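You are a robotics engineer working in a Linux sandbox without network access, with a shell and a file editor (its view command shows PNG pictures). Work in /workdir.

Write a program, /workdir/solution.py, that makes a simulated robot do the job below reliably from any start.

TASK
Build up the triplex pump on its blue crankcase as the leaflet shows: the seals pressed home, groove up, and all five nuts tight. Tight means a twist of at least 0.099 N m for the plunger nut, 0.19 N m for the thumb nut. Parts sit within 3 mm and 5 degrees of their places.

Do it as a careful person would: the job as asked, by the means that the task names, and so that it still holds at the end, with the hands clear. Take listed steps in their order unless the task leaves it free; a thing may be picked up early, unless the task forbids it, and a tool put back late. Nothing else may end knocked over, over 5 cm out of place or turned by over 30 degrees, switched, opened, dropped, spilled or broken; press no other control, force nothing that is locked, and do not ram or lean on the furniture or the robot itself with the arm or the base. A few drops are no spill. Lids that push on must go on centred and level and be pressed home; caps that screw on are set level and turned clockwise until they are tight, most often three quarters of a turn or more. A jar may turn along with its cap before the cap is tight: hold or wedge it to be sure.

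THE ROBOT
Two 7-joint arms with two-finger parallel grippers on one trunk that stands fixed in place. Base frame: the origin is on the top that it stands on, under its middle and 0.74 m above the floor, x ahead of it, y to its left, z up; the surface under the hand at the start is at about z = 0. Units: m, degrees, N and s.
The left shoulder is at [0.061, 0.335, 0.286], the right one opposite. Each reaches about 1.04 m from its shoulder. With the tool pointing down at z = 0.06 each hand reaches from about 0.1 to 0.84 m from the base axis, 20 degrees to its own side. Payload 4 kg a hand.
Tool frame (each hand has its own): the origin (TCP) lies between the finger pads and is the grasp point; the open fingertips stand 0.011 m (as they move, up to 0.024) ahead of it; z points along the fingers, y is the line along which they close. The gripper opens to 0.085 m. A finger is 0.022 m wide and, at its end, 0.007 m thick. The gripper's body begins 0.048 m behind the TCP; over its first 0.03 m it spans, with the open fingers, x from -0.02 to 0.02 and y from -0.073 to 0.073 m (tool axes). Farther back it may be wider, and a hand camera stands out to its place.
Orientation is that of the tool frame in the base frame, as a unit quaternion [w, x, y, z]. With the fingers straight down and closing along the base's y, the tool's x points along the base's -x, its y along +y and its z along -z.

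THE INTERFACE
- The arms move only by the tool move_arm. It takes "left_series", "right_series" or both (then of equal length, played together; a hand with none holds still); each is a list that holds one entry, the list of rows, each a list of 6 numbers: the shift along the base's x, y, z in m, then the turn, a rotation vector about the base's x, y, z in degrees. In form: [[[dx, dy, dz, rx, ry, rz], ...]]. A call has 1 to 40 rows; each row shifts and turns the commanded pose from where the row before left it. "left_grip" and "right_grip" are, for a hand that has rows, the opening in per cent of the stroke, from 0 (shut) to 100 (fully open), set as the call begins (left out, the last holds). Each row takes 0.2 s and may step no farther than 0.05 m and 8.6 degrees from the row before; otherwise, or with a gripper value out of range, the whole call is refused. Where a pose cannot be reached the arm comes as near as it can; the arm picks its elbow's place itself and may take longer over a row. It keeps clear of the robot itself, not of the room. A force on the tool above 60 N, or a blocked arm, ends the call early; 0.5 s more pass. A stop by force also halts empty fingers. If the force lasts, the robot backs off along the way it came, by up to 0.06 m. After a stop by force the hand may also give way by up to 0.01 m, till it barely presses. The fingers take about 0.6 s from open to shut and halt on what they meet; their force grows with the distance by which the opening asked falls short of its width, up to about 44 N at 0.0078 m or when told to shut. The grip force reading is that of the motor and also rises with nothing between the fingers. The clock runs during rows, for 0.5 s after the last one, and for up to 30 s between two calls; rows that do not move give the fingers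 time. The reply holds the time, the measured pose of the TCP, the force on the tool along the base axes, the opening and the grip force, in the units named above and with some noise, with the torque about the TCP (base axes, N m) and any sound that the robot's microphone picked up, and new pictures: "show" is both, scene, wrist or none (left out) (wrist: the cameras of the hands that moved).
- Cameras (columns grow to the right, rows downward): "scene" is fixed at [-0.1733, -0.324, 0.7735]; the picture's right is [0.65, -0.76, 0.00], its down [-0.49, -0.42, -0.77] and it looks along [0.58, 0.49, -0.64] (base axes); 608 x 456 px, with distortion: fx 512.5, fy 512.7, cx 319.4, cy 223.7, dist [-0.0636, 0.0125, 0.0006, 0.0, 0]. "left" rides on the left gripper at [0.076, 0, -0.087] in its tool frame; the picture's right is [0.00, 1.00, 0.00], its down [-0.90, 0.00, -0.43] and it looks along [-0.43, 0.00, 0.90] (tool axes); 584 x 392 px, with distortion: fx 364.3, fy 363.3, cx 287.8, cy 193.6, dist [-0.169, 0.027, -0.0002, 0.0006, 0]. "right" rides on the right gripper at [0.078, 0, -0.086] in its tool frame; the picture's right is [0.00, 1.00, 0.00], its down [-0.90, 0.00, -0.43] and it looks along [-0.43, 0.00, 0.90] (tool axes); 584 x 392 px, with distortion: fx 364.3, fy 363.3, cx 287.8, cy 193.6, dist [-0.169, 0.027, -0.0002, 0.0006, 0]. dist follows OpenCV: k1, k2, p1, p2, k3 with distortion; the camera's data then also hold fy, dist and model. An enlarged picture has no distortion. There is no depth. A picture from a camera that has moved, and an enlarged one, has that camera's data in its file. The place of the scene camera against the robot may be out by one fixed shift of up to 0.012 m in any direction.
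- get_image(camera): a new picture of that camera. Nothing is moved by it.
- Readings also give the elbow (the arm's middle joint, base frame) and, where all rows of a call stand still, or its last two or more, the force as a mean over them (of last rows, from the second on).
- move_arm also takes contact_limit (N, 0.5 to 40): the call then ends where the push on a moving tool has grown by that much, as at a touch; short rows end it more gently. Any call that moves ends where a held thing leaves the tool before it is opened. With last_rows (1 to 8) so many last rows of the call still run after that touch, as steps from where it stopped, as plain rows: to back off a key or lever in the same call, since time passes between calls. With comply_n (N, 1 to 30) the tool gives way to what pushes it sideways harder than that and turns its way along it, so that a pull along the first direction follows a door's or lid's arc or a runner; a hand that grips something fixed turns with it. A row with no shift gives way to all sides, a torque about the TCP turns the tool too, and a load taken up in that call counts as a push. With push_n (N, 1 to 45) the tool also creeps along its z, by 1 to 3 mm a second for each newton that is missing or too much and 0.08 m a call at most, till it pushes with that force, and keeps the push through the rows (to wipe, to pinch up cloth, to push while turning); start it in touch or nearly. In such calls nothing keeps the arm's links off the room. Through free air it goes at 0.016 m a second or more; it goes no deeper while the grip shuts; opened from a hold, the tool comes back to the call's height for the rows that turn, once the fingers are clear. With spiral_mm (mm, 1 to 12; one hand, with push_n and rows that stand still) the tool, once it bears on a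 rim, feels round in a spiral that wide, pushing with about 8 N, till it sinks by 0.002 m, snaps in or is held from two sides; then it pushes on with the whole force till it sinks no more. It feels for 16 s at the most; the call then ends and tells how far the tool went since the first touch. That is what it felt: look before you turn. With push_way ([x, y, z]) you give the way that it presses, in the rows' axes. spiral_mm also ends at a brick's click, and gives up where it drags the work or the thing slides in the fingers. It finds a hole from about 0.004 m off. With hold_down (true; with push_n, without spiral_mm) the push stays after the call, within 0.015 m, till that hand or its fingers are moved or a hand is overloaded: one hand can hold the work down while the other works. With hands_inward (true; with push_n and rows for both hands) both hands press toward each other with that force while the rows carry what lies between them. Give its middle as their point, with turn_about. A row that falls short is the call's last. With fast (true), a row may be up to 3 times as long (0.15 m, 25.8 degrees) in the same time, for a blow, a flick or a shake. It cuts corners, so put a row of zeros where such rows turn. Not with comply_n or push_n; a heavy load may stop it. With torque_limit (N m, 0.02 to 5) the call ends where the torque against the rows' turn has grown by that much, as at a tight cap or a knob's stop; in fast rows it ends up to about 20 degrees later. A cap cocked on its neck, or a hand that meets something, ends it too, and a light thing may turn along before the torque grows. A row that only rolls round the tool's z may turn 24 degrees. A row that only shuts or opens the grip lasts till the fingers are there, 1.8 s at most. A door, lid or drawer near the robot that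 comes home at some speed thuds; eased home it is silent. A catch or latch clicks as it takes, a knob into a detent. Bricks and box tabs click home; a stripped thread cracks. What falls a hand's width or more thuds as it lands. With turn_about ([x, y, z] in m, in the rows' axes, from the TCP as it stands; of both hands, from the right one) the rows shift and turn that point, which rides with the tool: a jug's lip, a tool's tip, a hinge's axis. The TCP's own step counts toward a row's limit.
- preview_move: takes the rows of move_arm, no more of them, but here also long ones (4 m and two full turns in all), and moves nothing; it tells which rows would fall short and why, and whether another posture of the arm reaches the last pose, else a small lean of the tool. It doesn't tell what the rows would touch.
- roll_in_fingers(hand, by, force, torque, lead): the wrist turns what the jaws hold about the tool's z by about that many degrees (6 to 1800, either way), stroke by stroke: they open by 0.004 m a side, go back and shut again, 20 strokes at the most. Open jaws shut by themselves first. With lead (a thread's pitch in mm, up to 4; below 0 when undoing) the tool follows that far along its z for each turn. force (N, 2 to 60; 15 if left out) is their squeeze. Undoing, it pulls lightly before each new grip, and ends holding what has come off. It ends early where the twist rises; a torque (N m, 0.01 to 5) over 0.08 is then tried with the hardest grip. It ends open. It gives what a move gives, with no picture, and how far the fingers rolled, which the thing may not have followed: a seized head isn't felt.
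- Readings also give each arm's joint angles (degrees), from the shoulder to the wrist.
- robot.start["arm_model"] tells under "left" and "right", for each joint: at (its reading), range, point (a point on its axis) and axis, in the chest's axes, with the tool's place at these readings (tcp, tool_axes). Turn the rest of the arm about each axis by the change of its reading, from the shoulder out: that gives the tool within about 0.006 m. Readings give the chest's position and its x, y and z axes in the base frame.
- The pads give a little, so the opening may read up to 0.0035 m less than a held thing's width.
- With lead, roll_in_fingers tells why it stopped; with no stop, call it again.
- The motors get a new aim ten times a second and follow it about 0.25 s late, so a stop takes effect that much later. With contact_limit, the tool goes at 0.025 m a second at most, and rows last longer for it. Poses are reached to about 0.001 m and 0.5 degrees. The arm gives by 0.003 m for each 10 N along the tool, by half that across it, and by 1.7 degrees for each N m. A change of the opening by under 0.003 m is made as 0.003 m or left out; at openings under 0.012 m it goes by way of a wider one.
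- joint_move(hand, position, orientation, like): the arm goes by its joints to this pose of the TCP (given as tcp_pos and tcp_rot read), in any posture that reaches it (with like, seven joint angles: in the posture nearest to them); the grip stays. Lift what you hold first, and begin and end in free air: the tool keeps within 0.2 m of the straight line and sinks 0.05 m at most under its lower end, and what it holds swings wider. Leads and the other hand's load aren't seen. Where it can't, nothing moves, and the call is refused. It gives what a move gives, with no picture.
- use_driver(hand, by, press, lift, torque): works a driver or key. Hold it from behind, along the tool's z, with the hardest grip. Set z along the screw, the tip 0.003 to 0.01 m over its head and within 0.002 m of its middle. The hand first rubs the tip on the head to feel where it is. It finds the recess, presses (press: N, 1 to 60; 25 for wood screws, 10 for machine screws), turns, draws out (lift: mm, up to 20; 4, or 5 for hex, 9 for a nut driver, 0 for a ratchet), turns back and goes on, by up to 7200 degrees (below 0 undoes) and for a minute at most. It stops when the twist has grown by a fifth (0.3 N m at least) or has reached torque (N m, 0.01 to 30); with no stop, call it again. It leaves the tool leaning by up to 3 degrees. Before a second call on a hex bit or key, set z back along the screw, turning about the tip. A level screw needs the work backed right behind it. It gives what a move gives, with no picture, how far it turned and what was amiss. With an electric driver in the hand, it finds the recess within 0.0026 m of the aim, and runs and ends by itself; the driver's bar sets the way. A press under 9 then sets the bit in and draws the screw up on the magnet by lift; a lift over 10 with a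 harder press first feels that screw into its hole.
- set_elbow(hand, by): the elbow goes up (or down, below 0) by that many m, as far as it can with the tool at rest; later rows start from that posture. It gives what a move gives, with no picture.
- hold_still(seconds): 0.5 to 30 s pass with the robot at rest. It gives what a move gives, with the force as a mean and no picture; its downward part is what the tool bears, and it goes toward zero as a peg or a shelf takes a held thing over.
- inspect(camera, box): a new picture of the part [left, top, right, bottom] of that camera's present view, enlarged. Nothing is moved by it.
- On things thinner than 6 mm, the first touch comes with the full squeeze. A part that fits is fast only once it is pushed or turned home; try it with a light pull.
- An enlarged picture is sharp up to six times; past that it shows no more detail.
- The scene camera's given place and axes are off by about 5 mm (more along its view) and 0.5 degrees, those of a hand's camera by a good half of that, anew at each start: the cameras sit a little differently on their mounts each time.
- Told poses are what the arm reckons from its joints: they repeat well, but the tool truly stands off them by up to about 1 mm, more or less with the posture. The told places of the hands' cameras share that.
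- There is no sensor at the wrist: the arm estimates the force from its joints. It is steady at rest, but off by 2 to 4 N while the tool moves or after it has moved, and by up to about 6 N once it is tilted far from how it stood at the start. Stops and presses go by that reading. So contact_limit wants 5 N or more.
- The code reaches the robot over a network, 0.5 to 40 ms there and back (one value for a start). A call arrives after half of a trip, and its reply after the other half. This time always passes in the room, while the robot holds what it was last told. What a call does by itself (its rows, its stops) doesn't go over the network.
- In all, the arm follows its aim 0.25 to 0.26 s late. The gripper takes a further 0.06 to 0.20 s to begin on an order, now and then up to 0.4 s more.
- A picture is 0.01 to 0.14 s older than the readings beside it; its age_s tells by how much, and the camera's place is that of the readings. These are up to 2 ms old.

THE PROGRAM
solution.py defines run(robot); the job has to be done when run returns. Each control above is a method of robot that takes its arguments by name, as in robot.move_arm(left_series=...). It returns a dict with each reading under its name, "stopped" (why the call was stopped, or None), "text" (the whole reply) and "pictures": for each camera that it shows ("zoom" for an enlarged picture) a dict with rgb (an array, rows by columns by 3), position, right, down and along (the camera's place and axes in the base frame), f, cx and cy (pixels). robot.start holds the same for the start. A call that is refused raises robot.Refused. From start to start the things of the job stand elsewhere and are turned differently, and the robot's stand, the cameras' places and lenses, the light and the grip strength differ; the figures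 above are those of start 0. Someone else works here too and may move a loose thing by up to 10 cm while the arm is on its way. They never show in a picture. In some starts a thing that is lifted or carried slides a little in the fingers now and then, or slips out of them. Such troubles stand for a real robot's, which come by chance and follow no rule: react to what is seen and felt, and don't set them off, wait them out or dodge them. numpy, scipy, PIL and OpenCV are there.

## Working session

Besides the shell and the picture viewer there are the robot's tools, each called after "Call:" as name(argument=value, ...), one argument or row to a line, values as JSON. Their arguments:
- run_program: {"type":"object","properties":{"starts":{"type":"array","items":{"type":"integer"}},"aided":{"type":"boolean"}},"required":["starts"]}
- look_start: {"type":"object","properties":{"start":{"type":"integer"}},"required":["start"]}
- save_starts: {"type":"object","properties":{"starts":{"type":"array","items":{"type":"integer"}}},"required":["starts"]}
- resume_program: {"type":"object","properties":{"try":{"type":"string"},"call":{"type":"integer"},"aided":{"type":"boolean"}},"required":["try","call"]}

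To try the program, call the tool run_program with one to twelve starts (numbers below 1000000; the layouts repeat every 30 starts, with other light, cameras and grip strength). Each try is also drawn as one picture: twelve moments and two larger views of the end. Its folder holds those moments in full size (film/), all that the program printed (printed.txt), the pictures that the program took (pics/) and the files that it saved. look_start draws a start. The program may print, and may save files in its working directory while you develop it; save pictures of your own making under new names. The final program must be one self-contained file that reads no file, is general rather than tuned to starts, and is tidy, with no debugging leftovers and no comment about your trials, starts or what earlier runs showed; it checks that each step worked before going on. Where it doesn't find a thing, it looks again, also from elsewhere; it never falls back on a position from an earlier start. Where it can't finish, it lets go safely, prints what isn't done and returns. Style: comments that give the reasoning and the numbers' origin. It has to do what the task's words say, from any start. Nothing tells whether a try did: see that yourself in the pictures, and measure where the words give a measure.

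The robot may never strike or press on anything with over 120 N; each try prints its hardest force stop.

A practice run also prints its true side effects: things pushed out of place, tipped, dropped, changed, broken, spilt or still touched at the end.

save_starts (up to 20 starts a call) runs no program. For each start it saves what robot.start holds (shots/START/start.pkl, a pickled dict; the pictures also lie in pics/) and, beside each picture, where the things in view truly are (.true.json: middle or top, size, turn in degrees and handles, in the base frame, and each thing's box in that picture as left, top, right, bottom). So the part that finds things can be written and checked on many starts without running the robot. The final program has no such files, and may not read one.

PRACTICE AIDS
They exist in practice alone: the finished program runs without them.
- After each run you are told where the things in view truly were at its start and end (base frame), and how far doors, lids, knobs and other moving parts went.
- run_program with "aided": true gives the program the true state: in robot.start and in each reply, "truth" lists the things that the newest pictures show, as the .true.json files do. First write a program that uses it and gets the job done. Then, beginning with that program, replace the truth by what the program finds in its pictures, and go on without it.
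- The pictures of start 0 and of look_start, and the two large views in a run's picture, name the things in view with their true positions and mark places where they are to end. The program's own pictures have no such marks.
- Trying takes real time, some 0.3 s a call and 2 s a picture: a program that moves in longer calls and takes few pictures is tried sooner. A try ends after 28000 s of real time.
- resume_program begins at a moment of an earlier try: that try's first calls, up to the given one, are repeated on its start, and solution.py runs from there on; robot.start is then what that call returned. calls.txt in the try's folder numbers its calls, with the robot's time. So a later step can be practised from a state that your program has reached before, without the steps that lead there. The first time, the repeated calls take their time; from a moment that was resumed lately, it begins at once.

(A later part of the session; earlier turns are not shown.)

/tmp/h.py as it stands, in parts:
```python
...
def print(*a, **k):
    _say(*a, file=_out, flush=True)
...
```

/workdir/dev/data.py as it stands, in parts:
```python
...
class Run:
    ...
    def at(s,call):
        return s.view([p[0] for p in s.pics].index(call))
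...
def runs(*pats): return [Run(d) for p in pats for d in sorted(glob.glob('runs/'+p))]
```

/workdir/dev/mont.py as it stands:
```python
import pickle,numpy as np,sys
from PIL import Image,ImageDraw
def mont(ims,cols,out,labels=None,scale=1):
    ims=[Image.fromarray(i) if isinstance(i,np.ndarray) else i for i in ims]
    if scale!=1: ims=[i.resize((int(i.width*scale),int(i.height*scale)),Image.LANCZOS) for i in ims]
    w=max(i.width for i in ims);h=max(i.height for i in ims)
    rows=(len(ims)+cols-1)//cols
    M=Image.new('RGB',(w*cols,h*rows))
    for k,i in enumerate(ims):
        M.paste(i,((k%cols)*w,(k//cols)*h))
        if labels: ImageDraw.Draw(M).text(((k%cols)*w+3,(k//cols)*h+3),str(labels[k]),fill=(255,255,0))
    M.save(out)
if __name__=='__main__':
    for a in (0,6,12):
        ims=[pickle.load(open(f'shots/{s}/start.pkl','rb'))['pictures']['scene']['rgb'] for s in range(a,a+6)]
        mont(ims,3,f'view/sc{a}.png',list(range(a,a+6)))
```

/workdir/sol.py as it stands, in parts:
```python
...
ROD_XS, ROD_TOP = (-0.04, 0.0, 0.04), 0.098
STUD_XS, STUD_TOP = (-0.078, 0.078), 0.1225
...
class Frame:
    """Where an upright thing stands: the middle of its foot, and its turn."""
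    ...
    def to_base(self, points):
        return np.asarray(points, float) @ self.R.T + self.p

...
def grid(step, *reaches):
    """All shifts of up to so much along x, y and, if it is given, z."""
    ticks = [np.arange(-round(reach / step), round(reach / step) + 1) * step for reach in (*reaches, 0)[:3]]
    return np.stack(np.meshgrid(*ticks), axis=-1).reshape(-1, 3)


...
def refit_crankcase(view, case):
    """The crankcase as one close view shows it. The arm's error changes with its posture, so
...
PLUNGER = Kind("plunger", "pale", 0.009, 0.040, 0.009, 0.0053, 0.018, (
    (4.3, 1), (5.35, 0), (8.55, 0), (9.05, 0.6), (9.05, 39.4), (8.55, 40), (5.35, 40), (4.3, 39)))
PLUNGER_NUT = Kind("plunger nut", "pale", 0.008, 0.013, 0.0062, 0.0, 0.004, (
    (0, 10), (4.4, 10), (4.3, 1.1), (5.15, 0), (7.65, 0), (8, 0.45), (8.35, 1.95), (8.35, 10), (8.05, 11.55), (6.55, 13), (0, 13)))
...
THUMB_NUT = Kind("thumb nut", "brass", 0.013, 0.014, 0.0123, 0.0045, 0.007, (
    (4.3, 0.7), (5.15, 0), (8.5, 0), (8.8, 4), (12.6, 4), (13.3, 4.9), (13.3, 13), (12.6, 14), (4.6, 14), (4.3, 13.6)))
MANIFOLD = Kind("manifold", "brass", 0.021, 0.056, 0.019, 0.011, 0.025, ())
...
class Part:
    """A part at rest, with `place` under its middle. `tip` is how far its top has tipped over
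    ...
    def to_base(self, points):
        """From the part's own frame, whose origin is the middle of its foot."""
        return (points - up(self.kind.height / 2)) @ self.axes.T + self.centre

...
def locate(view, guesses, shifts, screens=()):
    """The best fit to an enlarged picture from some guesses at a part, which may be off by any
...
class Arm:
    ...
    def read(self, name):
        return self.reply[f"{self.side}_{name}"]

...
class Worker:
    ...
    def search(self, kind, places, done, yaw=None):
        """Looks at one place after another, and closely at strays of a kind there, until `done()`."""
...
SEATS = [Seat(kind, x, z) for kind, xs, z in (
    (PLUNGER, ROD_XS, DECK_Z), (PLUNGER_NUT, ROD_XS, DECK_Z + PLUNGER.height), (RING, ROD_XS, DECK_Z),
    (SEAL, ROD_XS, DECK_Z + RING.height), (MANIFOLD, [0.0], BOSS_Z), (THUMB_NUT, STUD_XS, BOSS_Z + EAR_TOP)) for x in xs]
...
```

```bash
cd /workdir && cat src/65_grip.py src/70_work.py
```

```text
# ---------------------------------------------------------------------------------------------
# Gripping a part

PAD = 0.011                       # half the width of a finger
FLOOR_GAP = 0.002                 # the fingertips stay this far above the bench
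# Leaning further, the camera or the wrist would come within 0.02 m of the bench. The two leans
# are a quarter turn apart: gripped at one and set down at the other, a lying part stands up.
LEAN_BACK, LEAN_FORTH = -55, 35
ASIDE = 0.006                     # a part may sit this far from the middle of the pads
TRUE_ENOUGH = 4                   # a part that leans less than this in the fingers can go on its seat


def open_width(kind):
    """Jaws that pass a part with 8 mm on each side."""
    return 2 * kind.radius + 0.016


def corner_height(pose, kind):
    """Height of the lowest corner of the fingertips, closed on a part."""
    return pose.p[2] + pose.R[2, 2] * fingertip(2 * kind.radius) - PAD * abs(pose.R[2, 0])


def grip_pose(part, yaw, lean):
    """The pads touch a part along two lines beside its axis. A leaning fingertip has one low
    corner, which must stay off the bench both now and after a quarter turn; so the axis is laid
    `edge` from that corner, and `depth` inside the pad."""
    kind, slant = part.kind, abs(np.sin(np.radians(lean)))
    if part.tip != LYING:
        edge, depth = PAD * (1 - abs(lean) / 60), 0.0
        point = part.place + up(kind.tips if part.tip == UPRIGHT else 0.0)
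    elif slant > 0.5:
        point, edge, depth = part.centre, min(0.018, (kind.radius - 0.003) / slant), 0.0012
    else:
        point, edge, depth = part.centre, PAD, 0.005
    pose = Pose(point, yaw, lean)
    pose = pose.moved(-pose.R @ [np.sign(lean) * (PAD - edge), 0, fingertip(2 * kind.radius) - depth])
    return pose.moved(up(max(0.0, FLOOR_GAP - corner_height(pose, kind))))


def hover_pose(pose):
    """From here the camera has the whole of the part that the pose is to grip in its picture."""
    return pose.moved(up(0.07) + 0.015 * pose.R[:, 0])


class Hold:
    """How a part sits in the fingers: its middle in the tool frame, and the lean that the tool
    would need to have it upright."""

    def __init__(self, kind, centre, lean):
        self.kind, self.centre = kind, np.array(centre, float)
        self.lean = wrap(lean, 180 if kind in REVERSIBLE else 360)
        self.axes = Pose(up(0), 0, self.lean).R.T

    @staticmethod
    def of(part, pose):
        """The hold that jaws closing at a pose get; they push the part to their middle."""
        tip = part.tip if abs(wrap(pose.yaw - part.yaw)) < 90 else -part.tip
        return Hold(part.kind, (part.centre - pose.p) @ pose.R * [1, 0, 1], pose.lean + tip)

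    def to_tool(self, points):
        """From the part's own frame."""
        return (points - up(self.kind.height / 2)) @ self.axes.T + self.centre

    def to_base(self, points, arm):
        return self.to_tool(points) @ arm.R.T + arm.p

    def pose_for(self, centre, yaw, lean):
        pose = Pose(centre, yaw, lean)
        return pose.moved(-pose.R @ self.centre)

    def setting_down(self):
        """The tool's lean, and the part's tip, for setting it down as near upright as can be. A
        part let go within 10 degrees of a flat side settles on that."""
        tip = next(tip for tip in (0, 90, -90, 180) if LEAN_BACK - 10 <= wrap(self.lean - tip) <= LEAN_FORTH + 10)
        return float(np.clip(wrap(self.lean - tip), LEAN_BACK - 2, LEAN_FORTH + 2)), tip

    def relays(self):
        """How often the part has to be set down and gripped anew before it can go on its seat."""
        return 0 if abs(self.lean) < TRUE_ENOUGH else 1 + abs(self.setting_down()[1]) // 90

    def boxes(self):
        radius = self.kind.radius
        half = (STUD_XS[1] + EAR_RADIUS, 0.028) if self.kind is MANIFOLD else (radius, radius)
        corners = self.to_tool(slab((-half[0], half[0]), (-half[1], half[1]), (0, self.kind.height), step=1.0))
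        low, high = corners.min(axis=0), corners.max(axis=0)
        return np.vstack([hand_boxes(2 * radius), [low[0], high[0], -1.0, high[1], high[2]]])

    def measured(self, view, arm):
        """The hold as an enlarged picture shows it, and the share of the outline that fits."""
        eye = ((view.eye - arm.p) @ arm.R - self.centre) @ self.axes + up(self.kind.height / 2)
        outline = part_outline(self.kind, eye)
        outline = outline[view.inside(view.project(self.to_base(outline[:, 0], arm)), 10)]

        def model(x):
            yield view, Hold(self.kind, x[:3], x[3]).to_base(outline, arm)

        expected = np.r_[self.centre, self.lean]
        shift, _ = best_shift(view, self.to_base(outline, arm), grid(0.0005, 0.008, 0.0015, 0.002) @ arm.R.T)
        start = expected + np.r_[shift @ arm.R, 0]
        x, share = fit_edges(model, start, [0.003, 0.001, 0.003, 4.0], (6, 4, 3, 2, 2, 1.5), expected)
        return Hold(self.kind, x[:3], x[3]), share


def room_to_grip(side, part, pose, points):
    """Least clearance of the open hand at a part, or 0 where the arm cannot do it."""
    boxes, hover = hand_boxes(open_width(part.kind)), hover_pose(pose)
    if not (in_reach(side, pose) and in_reach(side, hover, 0.5)):
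        return 0.0
    return min(clearance(pose, boxes, points), clearance(hover, boxes, points),
               4 * clearance(pose, boxes[2:], part_points(part)))


def placed_grip(side, part, yaw, lean, points):
    """Clearance and pose of the grip with that yaw and lean. Where room is short, an upright hand
    stands aside by as much as its pads allow."""
    pose = grip_pose(part, yaw, lean)
    options = [(room_to_grip(side, part, pose, points), pose)]
    if options[0][0] < ASIDE and lean == 0 and part.tip != LYING and in_reach(side, pose, 0.2):
        for shifted in (pose.moved(way * ASIDE * pose.R[:, 0]) for way in (-1, 1)):
            options.append((min(room_to_grip(side, part, shifted, points), ASIDE), shifted))
    return max(options, key=lambda option: option[0])


def grips(side, part, points):
    """Costs and poses of the ways to grip a part: best with few relays to follow, roomy, and with
    the wrist near the middle of its range."""
    points = points[np.linalg.norm(points - part.place, axis=1) < 0.5]
    yaws = part.yaw + np.array([0, 180]) if part.kind is MANIFOLD or part.tip == LYING else np.arange(0, 360, 10)
    leans = {UPRIGHT: (0, 8, -8, 16, -16, 24, -24, 32, -32, -40), LYING: (LEAN_BACK, LEAN_FORTH, 0, 16, -16),
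             HEADLONG: (LEAN_BACK, LEAN_FORTH, 0, 16, -16, -32)}[part.tip]
    options = []
    for rank, lean in enumerate(leans):
        for yaw in yaws:
            cost = 1.5 * Hold.of(part, grip_pose(part, yaw, lean)).relays() + rank / 10
            if all(cost < other for other, _ in options):
                room, pose = placed_grip(side, part, yaw, lean, points)
                if room > 0.003:
                    options.append((cost + 0.008 / min(room, 0.025) + abs(posture(side, pose)[6]) / 500, pose))
    return options


# ---------------------------------------------------------------------------------------------
# Work on the bench: looking round, picking up, setting down

# Middles of views that cover the bench, in the crankcase frame.
SURVEY = ((-0.3, -0.1, 0), (-0.3, 0.17, 0), (0.0, 0.2, 0), (0.3, 0.17, 0), (0.3, -0.1, 0), (0.0, -0.1, 0))
LOOK_Z = 0.165                    # height of the empty hand's TCP over the crankcase
CLOSE_Z = 0.14                    # and for a close look at the bench


class Worker:
    """The arm nearer to the crankcase does the job. The other is parked pointing up, and comes
    down only to pass on a part that the first cannot get at."""

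    def __init__(self, robot):
        self.robot, self.hold = robot, None
        self.set_case(rough_crankcase([View(picture) for picture in robot.start["pictures"].values()])[0])
        near, far = sorted(SHOULDERS, key=lambda side: np.linalg.norm(SHOULDERS[side] - self.case.p))
        self.main, self.spare = Arm(robot, near), Arm(robot, far)
        self.arm = self.main

    def set_case(self, case):
        """The crankcase is the same from both sides; its y is taken to point to the robot's side."""
        self.case = case if case.from_base(up(0))[1] > 0 else Frame(case.p, case.yaw + 180)
        self.bench = Bench(self.case)

    def park(self, arm):
        """Up there the hand is clear of the wall and of all that the other arm does."""
        shoulder = SHOULDERS[arm.side]
        way = bearing(self.case.to_base([0, 0.15 if arm is self.spare else -0.05, 0]) - shoulder)
        arm.draw_in()
        arm.swing(Pose(shoulder + about("z", way) @ [0.42, 0, 0.70], way + 180, -105))

    def change_to(self, arm):
        if arm is not self.arm:
            self.unwind()
            self.park(self.arm)
            self.arm = arm
            arm.swing(arm.home(self.case.p))
        if not arm.mount.any():
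            views = [self.view_of(self.case.p + up(0.05), 0.22, arm.pose.yaw + turn) for turn in (-50, 50)]
            _, arm.mount, _ = calibrate([view for view in views if view], self.case, 0.0005)

    def way_to(self, pose, opening, points):
        boxes = self.hold.boxes() if self.hold else hand_boxes(opening or self.arm.opening)
        legs = route(self.arm.side, self.arm.pose, pose, boxes, self.bench.obstacles() if points is None else points)
        return legs and [pose for leg in legs for pose in leg + leg[-1:]]

    def unwind(self):
        """Goes home and sets the elbow upright."""
        arm, home = self.arm, self.arm.home(self.case.p)
        arm.lift_elbow()
        way = None if arm.overturned() else self.way_to(home, None, None)
        if way is None:
            arm.draw_in()
        elif arm.follow(way):
            raise Trouble(f"the hand met something on its way up: {arm.reply['stopped']}")
        arm.swing(home)

    def go(self, pose, opening=None, points=None):
        """Takes the hand to a pose, and waits till it stands still. False if there is no clear way."""
        arm = self.arm
        for retry in (False, True):
            arm.lift_elbow()
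            if retry or arm.wound_up():
                self.unwind()
            way = self.way_to(pose, opening, points)
            if way is None:
                return False
            if arm.follow(way, opening):
                raise Trouble(f"the hand met something on its way: {arm.reply['stopped']}")
            if arm.arrived():
                return True
            print('SHORT', arm.p - pose.p)
            arm.resume()
        return False

    def view_of(self, point, height, yaw=None, slant=0):
        """A picture of a point from a height, as near as can be to a slant and, if one is given,
        to a yaw. An upright upper arm is shunned, since the joints below and above it then wind up."""
        arm, options = self.arm, []
        points = self.bench.obstacles()
        for turn in range(0, 360, 15):
            for lean in range(-50, 21, 10):
                pose = Pose.viewing(point, turn, lean, 0.0)
                sight = pose.R @ about("y", -CAMERA_SLANT)[:, 2]
                pose = pose.moved(sight * (height - pose.p[2]) / sight[2])
                if in_reach(arm.side, pose):
                    detour = 0.7 * len(arc(arm.side, arm.pose, pose)) if yaw is None else 0.4 * abs(wrap(turn - yaw))
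                    options.append((abs(lean + CAMERA_SLANT - slant) + detour + max(0, 10 - posture(arm.side, pose)[1]), pose))
        clear = (pose for _, pose in sorted(options, key=lambda option: option[0])
                 if clearance(pose, hand_boxes(STROKE), points) > 0.022)
        return arm.look() if any(self.go(pose, STROKE, points) for pose in islice(clear, 8)) else None

    def find_crankcase(self):
        """Finds it anew from straight above, then from four sides to calibrate the camera."""
        arm = self.arm
        arm.draw_in()
        ring = [Pose.viewing(self.case.p + up(0.05), yaw, 0, 0.27) for yaw in range(0, 360, 5)]
        ring = [pose for pose in ring if in_reach(arm.side, pose) and in_reach(arm.side, pose.at_height(OVER_ALL))]
        ring.sort(key=lambda pose: posture(arm.side, pose)[6], reverse=arm.read("joint angles")[6] > 0)
        arm.swing(ring[0].at_height(OVER_ALL))
        views = [arm.look()]
        case, score = rough_crankcase(views)
        self.set_case(case)
        for k in np.linspace(0, len(ring) - 1, 4).astype(int):
            if self.go(Pose.viewing(self.case.p + up(0.05), ring[k].yaw, 0, 0.27), STROKE, self.bench.fixed):
                views.append(arm.look())
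        case, arm.mount, share = calibrate(views, self.case, 0.02)
        print('case', score, case.p, case.yaw, arm.mount * 1000, share)
        self.set_case(case)
        for view in views:
            view.set_mount(arm.mount)
            self.bench.observe(view)

    def survey(self):
        for place in self.case.to_base(SURVEY):
            view = self.view_of(place, OVER_ALL)
            if view:
                self.bench.observe(view)

    def examine(self, guess):
        """Takes a close look at what the hand is over. Returns the part that it is, or None."""
        arm, bench = self.arm, self.bench
        view = arm.look()
        bench.observe(view)
        guess = next((part for part in bench.of_kind(guess.kind) if gap(guess, part.place) < 0.004), guess)
        part = identify(arm.look_closely(view, guess.centre, 0.1 if guess.kind is MANIFOLD else 0.04), guess)
        bench.remove(guess)
        if part:
            bench.add(part)
        else:
            bench.mistakes.append(guess)
        return part

    def search(self, kind, places, done, yaw=None):
        """Looks at one place after another, and closely at strays of a kind there, until `done()`."""
        for place in places:
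            view = self.view_of(place, OVER_ALL, yaw)
            if view is None:
                continue
            strays = self.bench.strays(view, self.bench.observe(view), kind)
            for stray in [stray for stray in strays if gap(stray, place) < 0.2][:3]:
                if not done() and self.view_of(stray.place + up(kind.radius), CLOSE_Z):
                    print('stray', stray.place, stray.score)
                    self.examine(stray)
            if done():
                return

    def find_again(self, kind, count, place, yaw):
        """Looks round a place for all `count` loose parts of a kind. If then none can be gripped,
        it looks at the whole bench, from a new side: that also shows more of the room round them."""
        def all_known():
            return sum(part.score > SURE_PART for part in self.bench.of_kind(kind)) >= count

        def one_to_grip():
            return any(self.choices(arm, self.bench.of_kind(kind)) for arm in (self.main, self.spare))

        self.search(kind, [place], all_known)
        if not one_to_grip():
            places = [part.place for part in self.bench.of_kind(kind) if part.score > SURE_PART]
            places += sorted(self.case.to_base(SURVEY), key=lambda spot: np.linalg.norm(spot - place))
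            self.search(kind, places, one_to_grip, yaw)

    def choices(self, arm, parts):
        """Ways for an arm to grip any of these parts, the best first."""
        options = [(cost + 3 * (1 - self.bench.credit(part)), part, pose) for part in parts
                   for cost, pose in grips(arm.side, part, self.bench.obstacles(part))]
        return [option[1:] for option in sorted(options, key=lambda option: option[0])]

    def approach(self, kind):
        """Brings the open hand over a loose part of that kind; returns the part and the pose to grip it in."""
        for arm in (self.main, self.spare):
            choices = self.choices(arm, self.bench.of_kind(kind))
            if choices:
                self.change_to(arm)
            for part, pose in choices[:30]:
                if self.go(hover_pose(pose), open_width(kind)):
                    return part, pose
        raise Trouble(f"no {kind.name} is found where it can be gripped")

    def pick(self, kind):
        """Grips and lifts a loose part of that kind. Where the close look shows it otherwise than
        was thought, the grip is planned anew."""
        for _ in range(4):
            guess, planned = self.approach(kind)
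            part = self.examine(guess)
            if part is None:
                raise Trouble(f"the {kind.name} is not where it was seen")
            turn = wrap(part.yaw - planned.yaw, 180) if kind is MANIFOLD or part.tip == LYING else 0.0
            room, pose = placed_grip(self.arm.side, part, planned.yaw + turn, planned.lean, self.bench.obstacles(part))
            if room > 0.002 and part.tip == guess.tip and Hold.of(part, pose).relays() <= Hold.of(guess, planned).relays():
                print('pick', kind.name, part.place, part.tip, round(part.yaw), 'pose', pose.yaw, pose.lean)
                self.grip(part, pose)
                self.arm.rise(self.arm.p[2] + 0.04, step=0.015)
                return
        raise Trouble(f"the {kind.name} lies where it cannot be gripped")

    def grip(self, part, pose):
        arm = self.arm
        if arm.sink(pose, 10, 0.005) and arm.p[2] > pose.p[2] + 0.002:
            raise Trouble(f"the fingers met something on their way to the {part.kind.name}")
        arm.set_jaws(0.0)
        self.bench.remove(part)
        self.hold = Hold.of(part, Pose.nearest_to(arm.p, arm.R))
        if not self.holding():
            raise Trouble(f"the fingers did not close on the {part.kind.name}")

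    def holding(self):
        return self.hold is not None and abs(self.arm.read("width") - 2 * self.hold.kind.radius) < 0.0025

    def measure_hold(self):
        """A part may have slid in the fingers since it was gripped."""
        hold, arm = self.hold, self.arm
        if not self.holding():
            raise Trouble(f"the {hold.kind.name} slipped from the fingers")
        close = arm.look_closely(arm.look(), arm.p + arm.R @ hold.centre, 0.1 if hold.kind is MANIFOLD else 0.03)
        seen, share = hold.measured(close, arm)
        print('hold', hold.kind.name, hold.centre * 1000, round(hold.lean, 1), 'slid', (seen.centre - hold.centre) * 1000, round(seen.lean - hold.lean, 1), 'share', round(share, 2))
        if share > 0.3:
            self.hold = seen

    def free_spots(self, kind):
        """Places before the trunk in the reach of both arms concerned: near and roomy ones first."""
        points, places = self.bench.obstacles(), self.case.to_base(slab((-0.6, 0.6), (-0.3, 0.33), (0, 0), 0.03))
        main, other = (np.linalg.norm((places - SHOULDERS[arm.side])[:, :2], axis=1) for arm in (self.main, self.arm))
        room = cKDTree(points[points[:, 2] < 0.15, :2]).query(places[:, :2])[0] - (0.09 if kind is MANIFOLD else kind.radius)
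        cost = np.linalg.norm(places - self.arm.p, axis=1) - 8 * np.minimum(room, 0.05)
        usable = (0.28 < main) & (main < 0.67) & (other < 0.7) & (room > 0.015) & (places[:, 0] > 0.12)
        return places[usable][np.argsort(cost[usable])]

    def ways_to_set_down(self):
        """The part as it would rest, and the pose that leaves it so: first wherever the main arm
        then has a grip on it that is a step ahead, and last where it has none."""
        arm, hold, points, poorer = self.arm, self.hold, self.bench.obstacles(), []
        lean, tip = hold.setting_down()
        for place in self.free_spots(hold.kind):
            for yaw in arm.pose.yaw + np.array(sorted(range(-160, 181, 20), key=abs)):
                part = Part(hold.kind, place, yaw + 180 * (tip < 0), abs(tip))
                pose = hold.pose_for(part.centre, yaw, lean)
                pose = pose.moved(up(max(0.0, -corner_height(pose, hold.kind))))
                if room_to_grip(arm.side, part, pose, points) > 0.012 and clearance(pose, hold.boxes(), points) > 0.012:
                    relays = min((Hold.of(part, grip).relays() for _, grip in grips(self.main.side, part, points)), default=9)
                    if relays <= part.tip // 90:
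                        yield part, pose
                        break
                    poorer.append((relays, part, pose))
                    if part.tip != LYING and hold.kind is not MANIFOLD:
                        break
        yield from (way[1:] for way in sorted(poorer, key=lambda way: way[0]))

    def set_aside(self):
        """Sets the part in the hand down on a free spot of the bench, by touch."""
        arm = self.arm
        for part, pose in islice(self.ways_to_set_down(), 20):
            if self.go(pose.moved(up(0.04))):
                break
        else:
            raise Trouble(f"there is no room to set the {self.hold.kind.name} down")
        arm.follow(straight(arm.pose, pose.moved(up(0.015)), 0.01))
        arm.sink(pose.moved(up(-0.012)), 6, 0.0015)
        print('set down', part.place, part.tip, round(part.yaw), 'lean', pose.lean, (arm.p - pose.p) * 1000)
        self.let_go()
        self.bench.add(part)
        arm.rise(arm.p[2] + 0.05, step=0.02)

    def let_go(self):
        kind, self.hold = self.hold.kind, None
        self.arm.set_jaws(open_width(kind))
```

```bash
cd /workdir && cat src/80_job.py; cat dev/harness.py; cat dev/sum.py; cat dev/edit.py
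```

```text
# ---------------------------------------------------------------------------------------------
# The job

# Where each part's foot belongs, in the crankcase frame and in the leaflet's order.
Seat = namedtuple("Seat", "kind x z")
SEATS = [Seat(kind, x, z) for kind, xs, z in (
    (PLUNGER, ROD_XS, DECK_Z), (PLUNGER_NUT, ROD_XS, DECK_Z + PLUNGER.height), (RING, ROD_XS, DECK_Z),
    (SEAL, ROD_XS, DECK_Z + RING.height), (MANIFOLD, [0.0], BOSS_Z), (THUMB_NUT, STUD_XS, BOSS_Z + EAR_TOP)) for x in xs]

# A nut meets its thread `travel` above its seat. `twist` is well above what the task asks for;
# `least` leaves a tenth to spare, for pads that slide round the nut before they get that far.
Thread = namedtuple("Thread", "travel twist least")
THREADS = {PLUNGER_NUT: Thread(0.007, 0.18, 0.11), THUMB_NUT: Thread(0.0078, 0.30, 0.21)}

CARRY_Z = STUD_TOP + 0.012        # height of a part's foot when it arrives over its seat
LEAD_IN = 12                      # N: enough for the chamfers to lead a part onto its rod
# Touch and pictures each tell a height to about 1 mm.
ON_ROD_END = 0.002                # a nut that bears on the rod's end is 3 mm higher than on the thread
ON_EDGE = 0.006                   # any other part that is caught on an edge is 9 mm too high at least
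SEATED = 0.003                    # as the task allows


class Job(Worker):
    def begin(self):
        self.park(self.spare)
        self.find_crankcase()
        # With the camera looking along the row the jaws close across it, where there is room.
        self.along, self.across = (self.easier_yaw(self.case.yaw + turn) for turn in (0, 90))
        self.go(Pose(self.case.p + up(LOOK_Z), self.along), STROKE, self.bench.fixed)
        self.case = refit_crankcase(self.arm.look(), self.case)
        print('refit', self.case.p, self.case.yaw, self.along, self.across)
        self.survey()

    def easier_yaw(self, yaw):
        """Of a yaw and its opposite, the one with the wrist nearer the middle of its range."""
        return min((yaw, yaw + 180), key=lambda way: abs(posture(self.main.side, Pose(self.case.p + up(LOOK_Z), way))[6]))

    def part_at(self, seat, high=0.0):
        return Part(seat.kind, self.case.to_base([seat.x, 0, seat.z + high]), self.along)

    def pose_at(self, seat, high):
        """The pose that has the part in the hand so high above its seat."""
        lean = 0.0 if seat.kind in THREADS else self.hold.lean
        return self.hold.pose_for(self.part_at(seat, high).centre, self.along, lean)

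    def height_held(self, seat):
        return self.hold.to_base(up(0), self.arm)[2] - seat.z

    def height_seen(self, seat):
        """How far above its seat a slanting look shows the part on its rod, or None if it is not
        there. The picture gives a line of sight to the part; it is where that meets the rod."""
        part, play = self.part_at(seat), (STUD_TOP if seat.kind in (MANIFOLD, THUMB_NUT) else ROD_TOP + 0.003) - seat.z
        middle = part.centre + up(play / 2)
        view = self.view_of(middle, middle[2] + 0.09, self.across, 45)
        if view is None:
            raise Trouble("there is no way to the crankcase")
        close = self.arm.look_closely(view, middle, 0.1 if seat.kind is MANIFOLD else 0.045)
        fit = locate(close, [self.part_at(seat, high) for high in np.arange(0.0, play + 0.001, 0.002)],
                     grid(0.0005, 0.001, 0.001, 0.001), [other for other in self.bench.built if other.kind in (PLUNGER, PLUNGER_NUT)])
        sight, home = fit.part.centre - view.eye, part.centre - view.eye
        off = sight * (home[:2] @ sight[:2]) / (sight[:2] @ sight[:2]) - home
        print('seen', seat.kind.name, seat.x, off * 1000, f"{fit.votes:.0f} {fit.share:.2f}")
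        return off[2] if fit.share > 0.35 and np.hypot(*off[:2]) < 0.0025 else None

    def fetch(self, seat):
        """Brings a part over its seat, upright and in the working arm's fingers."""
        for _ in range(8):
            self.pick(seat.kind)
            if self.arm is self.main and not self.hold.relays():
                if not self.go(self.pose_at(seat, CARRY_Z - seat.z)):
                    raise Trouble("there is no way to the crankcase")
                self.measure_hold()
                if not self.hold.relays():
                    return
            self.set_aside()
        raise Trouble(f"the {seat.kind.name} cannot be got upright in the fingers")

    def lower(self, seat):
        """Lowers the part by touch. Where it bears on an edge, the hand feels round for the way in."""
        arm, below = self.arm, self.pose_at(seat, -0.012)
        highest = THREADS[seat.kind].travel + ON_ROD_END if seat.kind in THREADS else ON_EDGE
        for spiral in (False, True, True):
            if spiral:
                arm.follow([arm.pose] * 2, push_n=8, spiral_mm=4)
                arm.resume()
                below = arm.pose.at_height(below.p[2])
            arm.sink(below, LEAD_IN, 0.0025)
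            print('lowered', seat.kind.name, seat.x, 'high', round((self.height_held(seat) - (THREADS[seat.kind].travel if seat.kind in THREADS else 0)) * 1000, 1))
            if self.holding() and self.height_held(seat) < highest:
                return
        raise Trouble(f"the {seat.kind.name} does not go down onto its seat")

    def press(self):
        """Presses a seal down till it is heard to snap home; push fits take 30 N at the most. Should
        it slide in the fingers instead, they close round the plunger and press on its lips."""
        arm = self.arm
        for force in (24, 36):
            if "snap" not in arm.heard:
                arm.sink(arm.pose.moved(up(-0.02)), force, 0.0015)
                print('pressed', force, arm.reply.get('heard'))
        self.let_go()
        if "snap" not in arm.heard:
            arm.rise(arm.p[2] + 0.018, step=0.01)
            arm.set_jaws(2 * PLUNGER.radius + 0.0015)
            arm.sink(arm.pose.moved(up(-0.03)), 36, 0.0015)
            print('pressed tips', arm.reply.get('heard'))
        if "snap" not in arm.heard:
            raise Trouble("the seal does not snap home")

    def screw(self, seat, high):
        """Runs a nut down from that height, two turns at a time with the hand set true again
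        between them. It is tight once the twist has risen, and then again with next to no turn;
        or three times, where the pads creep round it."""
        arm, thread, rises = self.arm, THREADS[seat.kind], 0
        for _ in range(14):
            arm.follow(straight(arm.pose, grip_pose(self.part_at(seat, max(high, 0.0)), arm.pose.yaw, 0)))
            twist = float(np.interp(high / PITCH, (-3, -1), (thread.least, thread.twist)))
            arm.take(self.robot.roll_in_fingers(hand=arm.side, by=720 if high > 0 and not rises else 240,
                                                force=30, torque=twist, lead=1000 * PITCH))
            arm.resume()
            why, rolled = arm.reply["stopped"] or "", arm.reply["fingers rolled"]
            if "nothing" in why:
                break
            high -= rolled / 360 * PITCH
            slipping = re.search(r"about ([\d.]+) N m", why)
            if "torque asked" in why or (slipping and float(slipping[1]) >= thread.least):
                rises += 1
                if rises >= (2 if rolled < 45 else 3):
                    print('screwed', high / PITCH)
                    return
        raise Trouble(f"the {seat.kind.name} does not get tight")

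    def put_on(self, seat, high):
        """Fits a part: a loose one, or the one that already sits so high on its rod."""
        if high is None:
            self.main.heard.clear()
            self.fetch(seat)
        else:
            part = self.part_at(seat, high)
            pose = grip_pose(part, self.along, 0)
            if not self.go(pose.at_height(max(LOOK_Z, pose.p[2] + 0.04)), open_width(seat.kind)):
                raise Trouble("there is no way to the crankcase")
            self.grip(part, pose)
        self.lower(seat)
        if seat.kind is SEAL:
            self.press()
        else:
            self.let_go()
        if seat.kind in THREADS:
            self.screw(seat, THREADS[seat.kind].travel if high is None else min(high, THREADS[seat.kind].travel))
        self.arm.rise(LOOK_Z, open_width(seat.kind), 0.025)

    def recover(self, seat, count, attempt):
        """Frees the hand, and finds out where the part has got to. Returns its height if it is on its rod."""
        arm, place = self.arm, self.arm.p * [1, 1, 0]
        if self.holding():
            arm.rise(CARRY_Z + 0.05 if gap(self.part_at(seat), place) < 0.02 else 0.08, step=0.015)
            self.set_aside()
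        else:
            self.hold = None
            arm.set_jaws(open_width(seat.kind))
            arm.rise(min(arm.p[2] + 0.09, LOOK_Z + 0.02), step=0.025)
        high = None
        if arm is self.main and np.linalg.norm(place - self.case.p) < 0.15:
            high = self.height_seen(seat)
        if high is None:
            self.find_again(seat.kind, count, place, self.along + 100 * attempt)
        return high

    def fit(self, seat, count):
        """Puts a part on its seat and sees that it is there; `count` of its kind are still loose."""
        high, trouble = None, None
        for attempt in range(12):
            try:
                if trouble:
                    trouble, high = None, self.recover(seat, count, attempt)
                self.put_on(seat, high)
                high = self.height_seen(seat)
                if high is None or high > SEATED:
                    raise Trouble(f"the {seat.kind.name} is not seen on its seat")
                self.bench.build_on(self.part_at(seat))
                return
            except Trouble as error:
                print('TROUBLE', error)
                trouble = error
        raise trouble

    def finish(self):
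        """Leaves the hand empty and clear. With no free spot for a part, it is lowered till it rests."""
        with suppress(Trouble):
            if self.holding():
                self.set_aside()
        with suppress(Trouble):
            if self.holding():
                self.arm.sink(self.arm.pose.at_height(0.0), 6, 0.003)
                self.let_go()
        self.arm.rise(OVER_ALL)


def run(robot):
    job, to_do = Job(robot), list(SEATS)
    try:
        job.begin()
        while to_do:
            job.bench.kinds = {seat.kind for seat in to_do}
            job.fit(to_do[0], sum(seat.kind is to_do[0].kind for seat in to_do))
            del to_do[0]
        print("The pump is built.")
    except (Trouble, robot.Refused) as trouble:
        print(f"Stopped: {trouble}. Not fitted: {', '.join(seat.kind.name for seat in to_do)}.")
    job.finish()


# ---- development harness (not part of the final program)
import pickle as _pickle, time as _time, traceback as _tb
np.set_printoptions(precision=4, suppress=True, linewidth=200)
_run = run
_say = print; _out = open('debug.txt', 'w')
def print(*a, **k):
    _say(*a, file=_out, flush=True)
class _Spy:
    def __init__(s, robot):
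        s._r = robot; s.start = robot.start; s.Refused = robot.Refused; s.log = []; s.t = 0
        s.log.append(('start', {}, s._slim(robot.start)))
    def _slim(s, o):
        o = dict(o); o['pictures'] = {c: {k: v for k, v in p.items() if k != 'rgb'} for c, p in o.get('pictures', {}).items()}
        return o
    def __getattr__(s, name):
        def call(**k):
            t0 = _time.time()
            try: o = getattr(s._r, name)(**k)
            except s.Refused as e:
                print('   REFUSED', name, e); raise
            s.log.append((name, k, s._slim(o)))
            h = k.get('hand') or ('left' if 'left_series' in k else 'right')
            if h + '_tcp_pos' in o and name not in ('get_image', 'inspect'):
                ex = [x for x in o['text'].split('\n') if not x.startswith(('left', 'right', 'chest', 't:', 'stopped', 'truth'))]
                n = len(k[h + '_series'][0]) if name == 'move_arm' else ''
                print(f"   #{len(s.log)-1} {name[:5]} {h[0]}{n} t{o['t']} p{np.array(o[h+'_tcp_pos'])} F{np.array(o[h+'_contact_force'])} Tz{o[h+'_ft_torque'][2]} w{o[h+'_width']} q{np.round(o[h+'_joint angles']).astype(int)}", (o['stopped'] or '')[:110], *ex)
            return o
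        return call
def run(robot):
    spy = _Spy(robot); t0 = _time.time(); globals()['SPY'] = spy
    try: _run(spy)
    except Exception: print(_tb.format_exc()); _say(_tb.format_exc()[-300:])
    finally:
        _pickle.dump(spy.log, open('log.pkl', 'wb')); print('real', round(_time.time() - t0), 'from', _time.strftime('%H:%M:%S', _time.gmtime(t0)))
from data import *
for r in runs(*sys.argv[1:]):
    txt=open(r.d+'/debug.txt').read();L=txt.split('\n')
    print('==',r.d[5:],r.side,*[l for l in L if l.startswith(('The pump','Stopped','real','Traceback'))])
    st={}
    for n,a,o in r.log:
        for t in o.get('truth',[]):
            if t['name'] in NAMES:
                for k,s in enumerate(SEATS):
                    if s.kind.name==NAMES[t['name']] and np.hypot(*(r.case.from_base(t['centre'])[:2]-[s.x,0]))<.004 and t['foot_top_z'][0]<s.z+.012: st[k]=(round((t['foot_top_z'][0]-s.z)*1000),t['tilt'] if s.kind not in REVERSIBLE else t['tilt']%180)
    if st: print('  off seat:',{k:st.get(k) for k in range(15) if st.get(k)!=(0,0)})
    print('  seen',*[f"{float(m[1].split()[2]):.1f}"+('' if float(m[2])>.5 else f'({m[2]})') for m in re.finditer(r'^seen .*\[(.*)\] \S+ (\S+)',txt,re.M)])
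    print('  low',*re.findall(r'^lowered.* (\S+)$',txt,re.M),'| press',*[m.replace(' ','') for m in re.findall(r'^pressed (.*)',txt,re.M)])
    out=[]
    for i,(n,a,o) in enumerate(r.log):
        if n=='roll_in_fingers':
            why=o['stopped'] or '';m=re.search(r'about ([\d.]+)',why)
            out.append(('|' if r.log[i-2][0]!=n else '')+('.' if not why and a['by']==720 else f" {o['fingers rolled']:.0f}"+('' if not why else f"r{a[chr(116)+chr(111)+chr(114)+chr(113)+chr(117)+chr(101)]:.2f}" if 'asked' in why else 's'+m[1] if m else '?')))
    print('  roll',''.join(out))
    print('  picks',txt.count('\npick'),'relays',txt.count('\nset down'),'unwinds',sum(n=='joint_move' for n,a,o in r.log),'elbows',sum(n=='set_elbow' for n,a,o in r.log),'strays',txt.count('\nstray'),'slid',*[m[0][5:12]+m[1] for m in re.finditer(r'hold .*slid (\[.*\] \S+) share (\S+)',txt) if max(abs(float(v)) for v in m[1].replace('[','').replace(']','').split())>3 or float(m[2])<.35])
    for k,l in enumerate(L):
        if re.search('TROUBLE|SHORT|REFUSED',l): print('  ',k+1,l[:150])
    extra={re.sub(r'\d+','N',m) for m in re.findall(r'(leant on[^\n]{0,40}|hardest press[^\n]{0,40}|heard: (?!snap)\w+)',txt)}
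    if extra: print('  ',extra)
def edit(p,*pairs):
    p='/workdir/src/'+p; s=open(p).read()
    for a,b in pairs:
        if isinstance(a,tuple):
            i=s.index(a[0]); j=s.index(a[1],i) if a[1] else len(s); s=s[:i]+b+s[j:]
        else:
            assert a in s,(p,a); s=s.replace(a,b)
    open(p,'w').write(s)
```

```bash
cd /workdir && cp -r src src_dbg && cat dev/replay.py dev/data.py && ls runs | tail -30 && ls runs/021_start26 | head -20; df -h /workdir | tail -1; nproc
```

```text
"""Feeds a logged run's replies to the current code; stops (raises End) at a given call."""
from data import *
import sol
class End(Exception): pass
class Fake:
    class Refused(Exception): pass
    def __init__(s,r,upto):
        s.r=r;s.k=0;s.upto=upto;s.files={(i,c):f for i,c,p,f in r.pics}
        s.start=dict(r.log[0][2]);s.start['pictures']={c:dict(p,rgb=np.array(Image.open(f'{r.d}/pics/000_{c}.png').convert('RGB'))) for c,p in s.start['pictures'].items()} if glob.glob(r.d+'/pics/000_*') else pickle.load(open(f"shots/{r.d.split('start')[1]}/start.pkl",'rb'))['pictures']
    def __getattr__(s,name):
        def call(**k):
            s.k+=1
            if s.k>s.upto or s.k>=len(s.r.log): raise End()
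            n,a,o=s.r.log[s.k]
            if n!=name: print('DIVERGES at',s.k,n,name); raise End()
            o=dict(o);o['pictures']={c:dict(p,rgb=np.array(Image.open(s.files[s.k,c]).convert('RGB'))) for c,p in o['pictures'].items()}
            return o
        return call
def begun(name):
    r=Run(name);f=Fake(r,10**9);job=Job(f);job.begin();return job,r,f
def plan_view(job,extra=(),out='view/a.png'):
    im=np.full((660,960,3),255,np.uint8);px=lambda p:(int((.9-p[1])*600),int((.9-p[0])*600))
    for p in job.bench.obstacles():
        if p[2]<.29: cv2.circle(im,px(p),1,(0,int(min(p[2],.25)*900),int(255-min(p[2],.25)*900)),-1)
    for e,c in zip(extra,((255,0,0),(255,170,170),(0,0,0))):
        for p in e: cv2.circle(im,px(p),3,c,-1)
    Image.fromarray(im).save(out)
import sys;sys.path[:0]=['.','dev']
from sol import *
from mont import *
import pickle,glob,re,json,time
np.set_printoptions(precision=4,suppress=True,linewidth=200)
NAMES={'ceramic plunger':'plunger','plunger nut':'plunger nut','brass ring':'brass ring','plunger seal':'seal','thumb nut':'thumb nut','pump manifold':'manifold'}
class Run:
    def __init__(s,d):
        s.d=d=d if d.startswith('runs') else 'runs/'+d;s.log=pickle.load(open(d+'/log.pkl','rb'));txt=open(d+'/debug.txt').read()
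        m=re.search(r'^case \S+ \[(.*?)\] (\S+) \[(.*?)\]',txt,re.M)
        s.case=Frame([float(v) for v in m[1].split()],float(m[2]));s.mount=np.array([float(v) for v in m[3].split()])/1000
        files=[f for f in sorted(glob.glob(d+'/pics/*.png')) if '/000_' not in f];s.pics=[];k=0;s.truth={}
        for i,(name,args,o) in enumerate(s.log):
            for t in o.get('truth',[]):
                if t['name'] in NAMES and i<40: s.truth[(NAMES[t['name']],*t['centre'][:2])]=t
            if i==0: continue
            for c,p in o['pictures'].items():
                s.pics.append((i,c,p,files[k]));k+=1
        s.side=s.pics[0][1]
    def view(s,k):
        i,c,p,f=s.pics[k];v=View(dict(p,rgb=np.array(Image.open(f).convert('RGB'))),s.mount);v.call=i
        o=[o for n,a,o in s.log[:i+1] if s.side+'_tcp_pos' in o][-1];q=o[s.side+'_tcp_rot']
        v.tcp=np.array(o[s.side+'_tcp_pos']);v.R=Rotation.from_quat([*q[1:],q[0]]).as_matrix();v.w=o[s.side+'_width'];v.zoom=c=='zoom'
        if c!='zoom':hide_hand(v,v.tcp,v.R,v.w)
        return v
    def at(s,call):
        return s.view([p[0] for p in s.pics].index(call))
    def views(s): return [s.view(k) for k in range(len(s.pics))]
def runs(*pats): return [Run(d) for p in pats for d in sorted(glob.glob('runs/'+p))]
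018_start6
018_start7
019_start10
019_start22
019_start24
019_start9
020_start0
020_start10
020_start11
020_start13
020_start14
020_start16
020_start22
020_start24
020_start25
020_start27
020_start28
020_start9
021_start15
021_start18
021_start19
021_start21
021_start22
021_start23
021_start26
021_start29
021_start34
021_start38
021_start44
021_start57
calls.txt
debug.txt
film
film.png
log.pkl
pics
printed.txt
solution.py
/dev/vda        252G  3.6G   78G   5% /
2
```

```bash
cd /workdir && cat > dev/t43.py <<'E'
from data import *
KN={s.kind.name:s.kind for s in SEATS}
def one(r):
    txt=open(r.d+'/debug.txt').read().split('\n');last=0;built=[];A=[];B=[]
    m=re.search(r'^refit \[(.*?)\] (\S+) (\S+)','\n'.join(txt),re.M);case0=Frame([float(v) for v in m[1].split()],float(m[2]));along=float(m[3])
    for l in txt:
        if l.startswith('   #'): last=int(l.split()[0][1:])
        m=re.match(r'seen (.*) (\S+) \[(.*)\] (\S+) (\S+)',l)
        if not m or float(m[5])<.35: continue
        seat=[s for s in SEATS if s.kind.name==m[1] and abs(s.x-float(m[2]))<1e-6][0]
        view,close=r.at(last+1),r.at(last+2)
        case=refit_crankcase(view,case0)
        res=[]
        for c in (case,):
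            pa=lambda high=0.0:Part(seat.kind,c.to_base([seat.x,0,seat.z+high]),along)
            part,play=pa(),(STUD_TOP if seat.kind in (MANIFOLD,THUMB_NUT) else ROD_TOP+0.003)-seat.z
            fit=locate(close,[pa(h) for h in np.arange(0,play+.001,.002)],grid(0.0005,.001,.001,.001),[o for o in built if o.kind in (PLUNGER,PLUNGER_NUT)])
            sight,home=fit.part.centre-view.eye,part.centre-view.eye
            off=sight*(home[:2]@sight[:2])/(sight[:2]@sight[:2])-home
        A.append(float(m[3].split()[2]));B.append(off[2]*1000)
        built.append(Part(seat.kind,case0.to_base([seat.x,0,seat.z]),along))
    print(r.d[5:],'\n old',*[f'{a:5.1f}' for a in A],'\n new',*[f'{a:5.1f}' for a in B],flush=True)
for r in runs(*sys.argv[1:]): one(r)
E
time python3 dev/t43.py '021*'
```

```text
021_start15 
 old   1.5   1.8   1.4   1.9   1.9   1.4   1.1   1.3   1.1   1.9   1.3   1.7   1.2   2.0   1.6 
 new   0.7   1.0   0.8   1.1   1.1   1.0   0.2   0.6   0.5   1.0   0.8   1.0   1.4   1.9   1.8
021_start18 
 old   1.8   1.2   0.8   0.8   0.7   0.9   0.8   1.0   0.8   1.2   1.2   1.5   0.0   1.6   1.2 
 new   1.2   1.0   0.9   0.8   0.5   0.7   0.5   0.7   0.7   1.1   1.0   1.1   0.6   2.0   1.9
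021_start19 
 old   1.6   0.9   0.9   0.8   1.3   1.2   0.6   0.7  -0.5   1.3   1.3   1.0  -0.0   1.4   1.8 
 new   1.5   0.8   0.5   0.6   1.1   1.1   0.4   0.5  -0.9   0.8   1.1   1.0   0.7   1.8   1.9
021_start21 
 old   1.8   1.4   2.3   1.6   1.6   1.9   1.6   1.3   1.1   1.6   1.6   1.8   0.9   1.6   1.8 
 new   1.0   0.8   1.2   1.0   1.1   1.2   0.6   0.5  -0.1   0.9   0.9   0.8   1.1   1.9   2.2
021_start22 
 old   1.7   0.7   0.8   1.2   1.2   0.8   0.8   0.2   0.7   1.6   1.1   1.0   0.3   1.5   1.3 
 new   1.0   0.6   0.6   1.0   1.0   1.0   0.7   0.1   0.6   0.9   1.0   0.9   1.3   1.9   1.6
021_start23 
 old   1.5   1.5   1.4   1.4   1.5   2.1   0.8   1.6   1.1   1.4   1.7   1.9   0.7   1.5   1.9 
 new   0.9   0.9   0.8   1.0   1.0   1.0   0.1   0.5  -0.1   0.9   0.9   0.9   1.0   1.6   1.8
021_start26 
 old   1.5   1.6   1.2   2.2   1.8   1.9   1.7   2.3   1.2   2.3   2.5   2.0   0.6   2.8   1.7 
 new   0.8   1.0   0.8   1.2   1.1   1.1   0.3   1.0  -0.0   0.9   1.0   0.9   0.6   1.9   1.8
021_start29 
 old   0.8   0.4   0.5   0.6   0.8   1.0  -0.5   0.0   0.4   0.4   1.2   0.8  -0.5   1.0   1.1 
 new   0.7   0.7   0.7   1.1   1.1   1.0  -0.7   0.1   0.5   0.7   0.8   0.7   0.6   1.7   1.7
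021_start34 
 old  -0.5  -0.1  -0.4  -0.1   0.1   0.6   0.3  -0.9  -1.1  -0.4  -0.3   0.3  -1.1  -0.4   1.1 
 new   0.7   0.8   0.5   0.9   0.9   0.9   0.9  -0.3  -0.3   0.8   0.6   0.7   0.5   0.2   1.9
021_start38 
 old   0.5   1.0   1.2   1.0   0.5   0.8   1.1   0.5   0.9   1.0   0.9   1.3  -0.3   1.2   1.3 
 new   0.6   1.1   1.2   1.0   0.7   1.0   0.7   0.3   0.8   0.9   0.9   0.9   0.9   1.6   1.9
021_start44 
 old   1.2   1.5   1.6   1.4   1.5   1.9  -0.2   0.8   0.0   1.6   1.5   1.8  -0.1   1.6   2.2 
 new   0.7   0.9   0.8   0.9   0.9   1.1  -0.5   0.1  -0.6   0.9   0.7   0.7   0.5   1.5   1.7
021_start57 
 old   0.9   0.2   0.3   0.0   0.3   0.7  -0.6  -0.2  -0.6   0.8   0.2   0.3  -0.8   0.7   0.5 
 new   1.2   0.4   0.6   0.4   0.8   0.8  -0.4   0.2  -0.4   0.7   0.7   0.7   0.3   1.6   1.5
real	0m53.510s
user	0m53.132s
sys	0m0.317s
```

```bash
cd /workdir && for k in plunger\ nut seal manifold thumb\ nut "brass ring"; do echo "$k:" $(grep -h "^lowered $k" runs/021*/debug.txt | awk '{print $NF}' | sort -n | awk '{a[NR]=$1}END{print a[1],a[int(NR/2)],a[NR]}'); done; grep -B6 -A8 "^lowered seal 0.0 " runs/021_start26/debug.txt | cut -c1-220; tail -5 runs/021_start26/calls.txt | cut -c1-200; cat runs/021_start26/printed.txt
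```

```text
plunger nut: 0.2 1.3 1.7
seal: 0.4 1.6 36.8
manifold: -0.6 0.2 0.8
thumb nut: -0.5 0.4 1.3
brass ring: -0.4 0.5 1.2
   #311 move_ l17 t1244.4 p[0.5203 0.0588 0.0244] F[-1.7  0.5  0.3] Tz0.12 w0.0447 q[ 23  50 -13  87  14  45 -42] 
   #312 move_ l1 t1246.0 p[0.5202 0.0589 0.0246] F[-1.4  1.2  0.4] Tz0.13 w0.0273 q[ 23  50 -13  87  14  45 -42] 
   #313 move_ l3 t1247.2 p[0.5193 0.0584 0.0638] F[-1.   1.2  0.2] Tz-0.05 w0.0273 q[ 22  47 -15  86  14  50 -42] 
   #314 move_ l18 t1251.3 p[0.3606 0.2188 0.1583] F[ 0.1  0.5 -0.5] Tz-0.07 w0.0273 q[-17  21 -48 120  22  47  46] 
hold seal [-0.3475  0.     20.1007] 0.1 slid [ 0.6892 -0.1693 -3.0986] 0.1 share 0.73
   #317 move_ l39 t1259.2 p[0.36   0.2201 0.0816] F[-1.7  0.5  0.7] Tz0.1 w0.0273 q[ -7  30 -37 127  34  33  35] stopped in row 36 (left hand): the force on the tool changed by as much as was asked; the commanded pose no
lowered seal 0.0 high 2.1
   #318 move_ l16 t1261.7 p[0.3601 0.2201 0.0815] F[-2.4  0.   2.3] Tz0.05 w0.0273 q[ -7  30 -37 127  34  33  35] stopped in row 10 (left hand): the force on the tool changed by as much as was asked; the commanded pose n
pressed 24 None
   #319 move_ l16 t1264.8 p[0.36   0.2201 0.0815] F[-2.5  0.9  2.5] Tz0.1 w0.0273 q[ -7  30 -37 127  34  33  35] stopped in row 13 (left hand): the force on the tool changed by as much as was asked; the commanded pose no
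pressed 36 None
   #320 move_ l1 t1265.7 p[0.3601 0.2199 0.0812] F[-1.6  0.6  0.1] Tz0.1 w0.0443 q[ -7  30 -37 127  34  33  35] 
   #321 move_ l2 t1266.6 p[0.3598 0.2197 0.0991] F[-0.8  0.   0. ] Tz-0.15 w0.0443 q[-10  28 -40 126  30  36  38] 
   #322 move_ l1 t1267.8 p[0.3599 0.2197 0.0991] F[-0.8 -0.2  0. ] Tz-0.15 w0.0191 q[-10  28 -40 126  30  36  38] 
   #323 move_ l23 t1272.0 p[0.3609 0.219  0.0912] F[-1.4  0.   1.8] Tz0.08 w0.0191 q[ -8  29 -38 126  32  35  37] stopped in row 18 (left hand): the force on the tool changed by as much as was asked; the commanded pose n
448 1900.8 s joint_move
449 1903.7 s move_arm
450 1903.7 s get_image
451 1903.8 s inspect
452 1905.1 s move_arm
```

```bash
cd /workdir && grep -A12 "^lowered seal 0.0 " runs/021_start26/debug.txt | cut -c1-30,100-420 | tail -8; grep -h "^pressed" runs/02[01]*/debug.txt | sort | uniq -c; grep -h -c "snap" runs/021*/debug.txt | tr '\n' ' '
```

```text
   #320 move_ l1 t1265.7 p[0.3 34  33  35] 
   #321 move_ l2 t1266.6 p[0.36  30  36  38] 
   #322 move_ l1 t1267.8 p[0.36  30  36  38] 
   #323 move_ l23 t1272.0 p[0.6  32  35  37] stopped in row 18 (left hand): the force on the tool changed by as much as was asked; the commanded pose now l heard: snap
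pressed tips snap
   #324 move_ l3 t1273.1 p[0.30  20  48  48] 
   #325 move_ l17 t1277.4 p[0.   5  74 -22] 
seen seal 0.0 [ 0.0064 -0.4819
     30 pressed 24 None
     39 pressed 24 snap
     30 pressed 36 None
     30 pressed tips snap
6 6 6 6 6 6 6 6 6 6 6 6 
```

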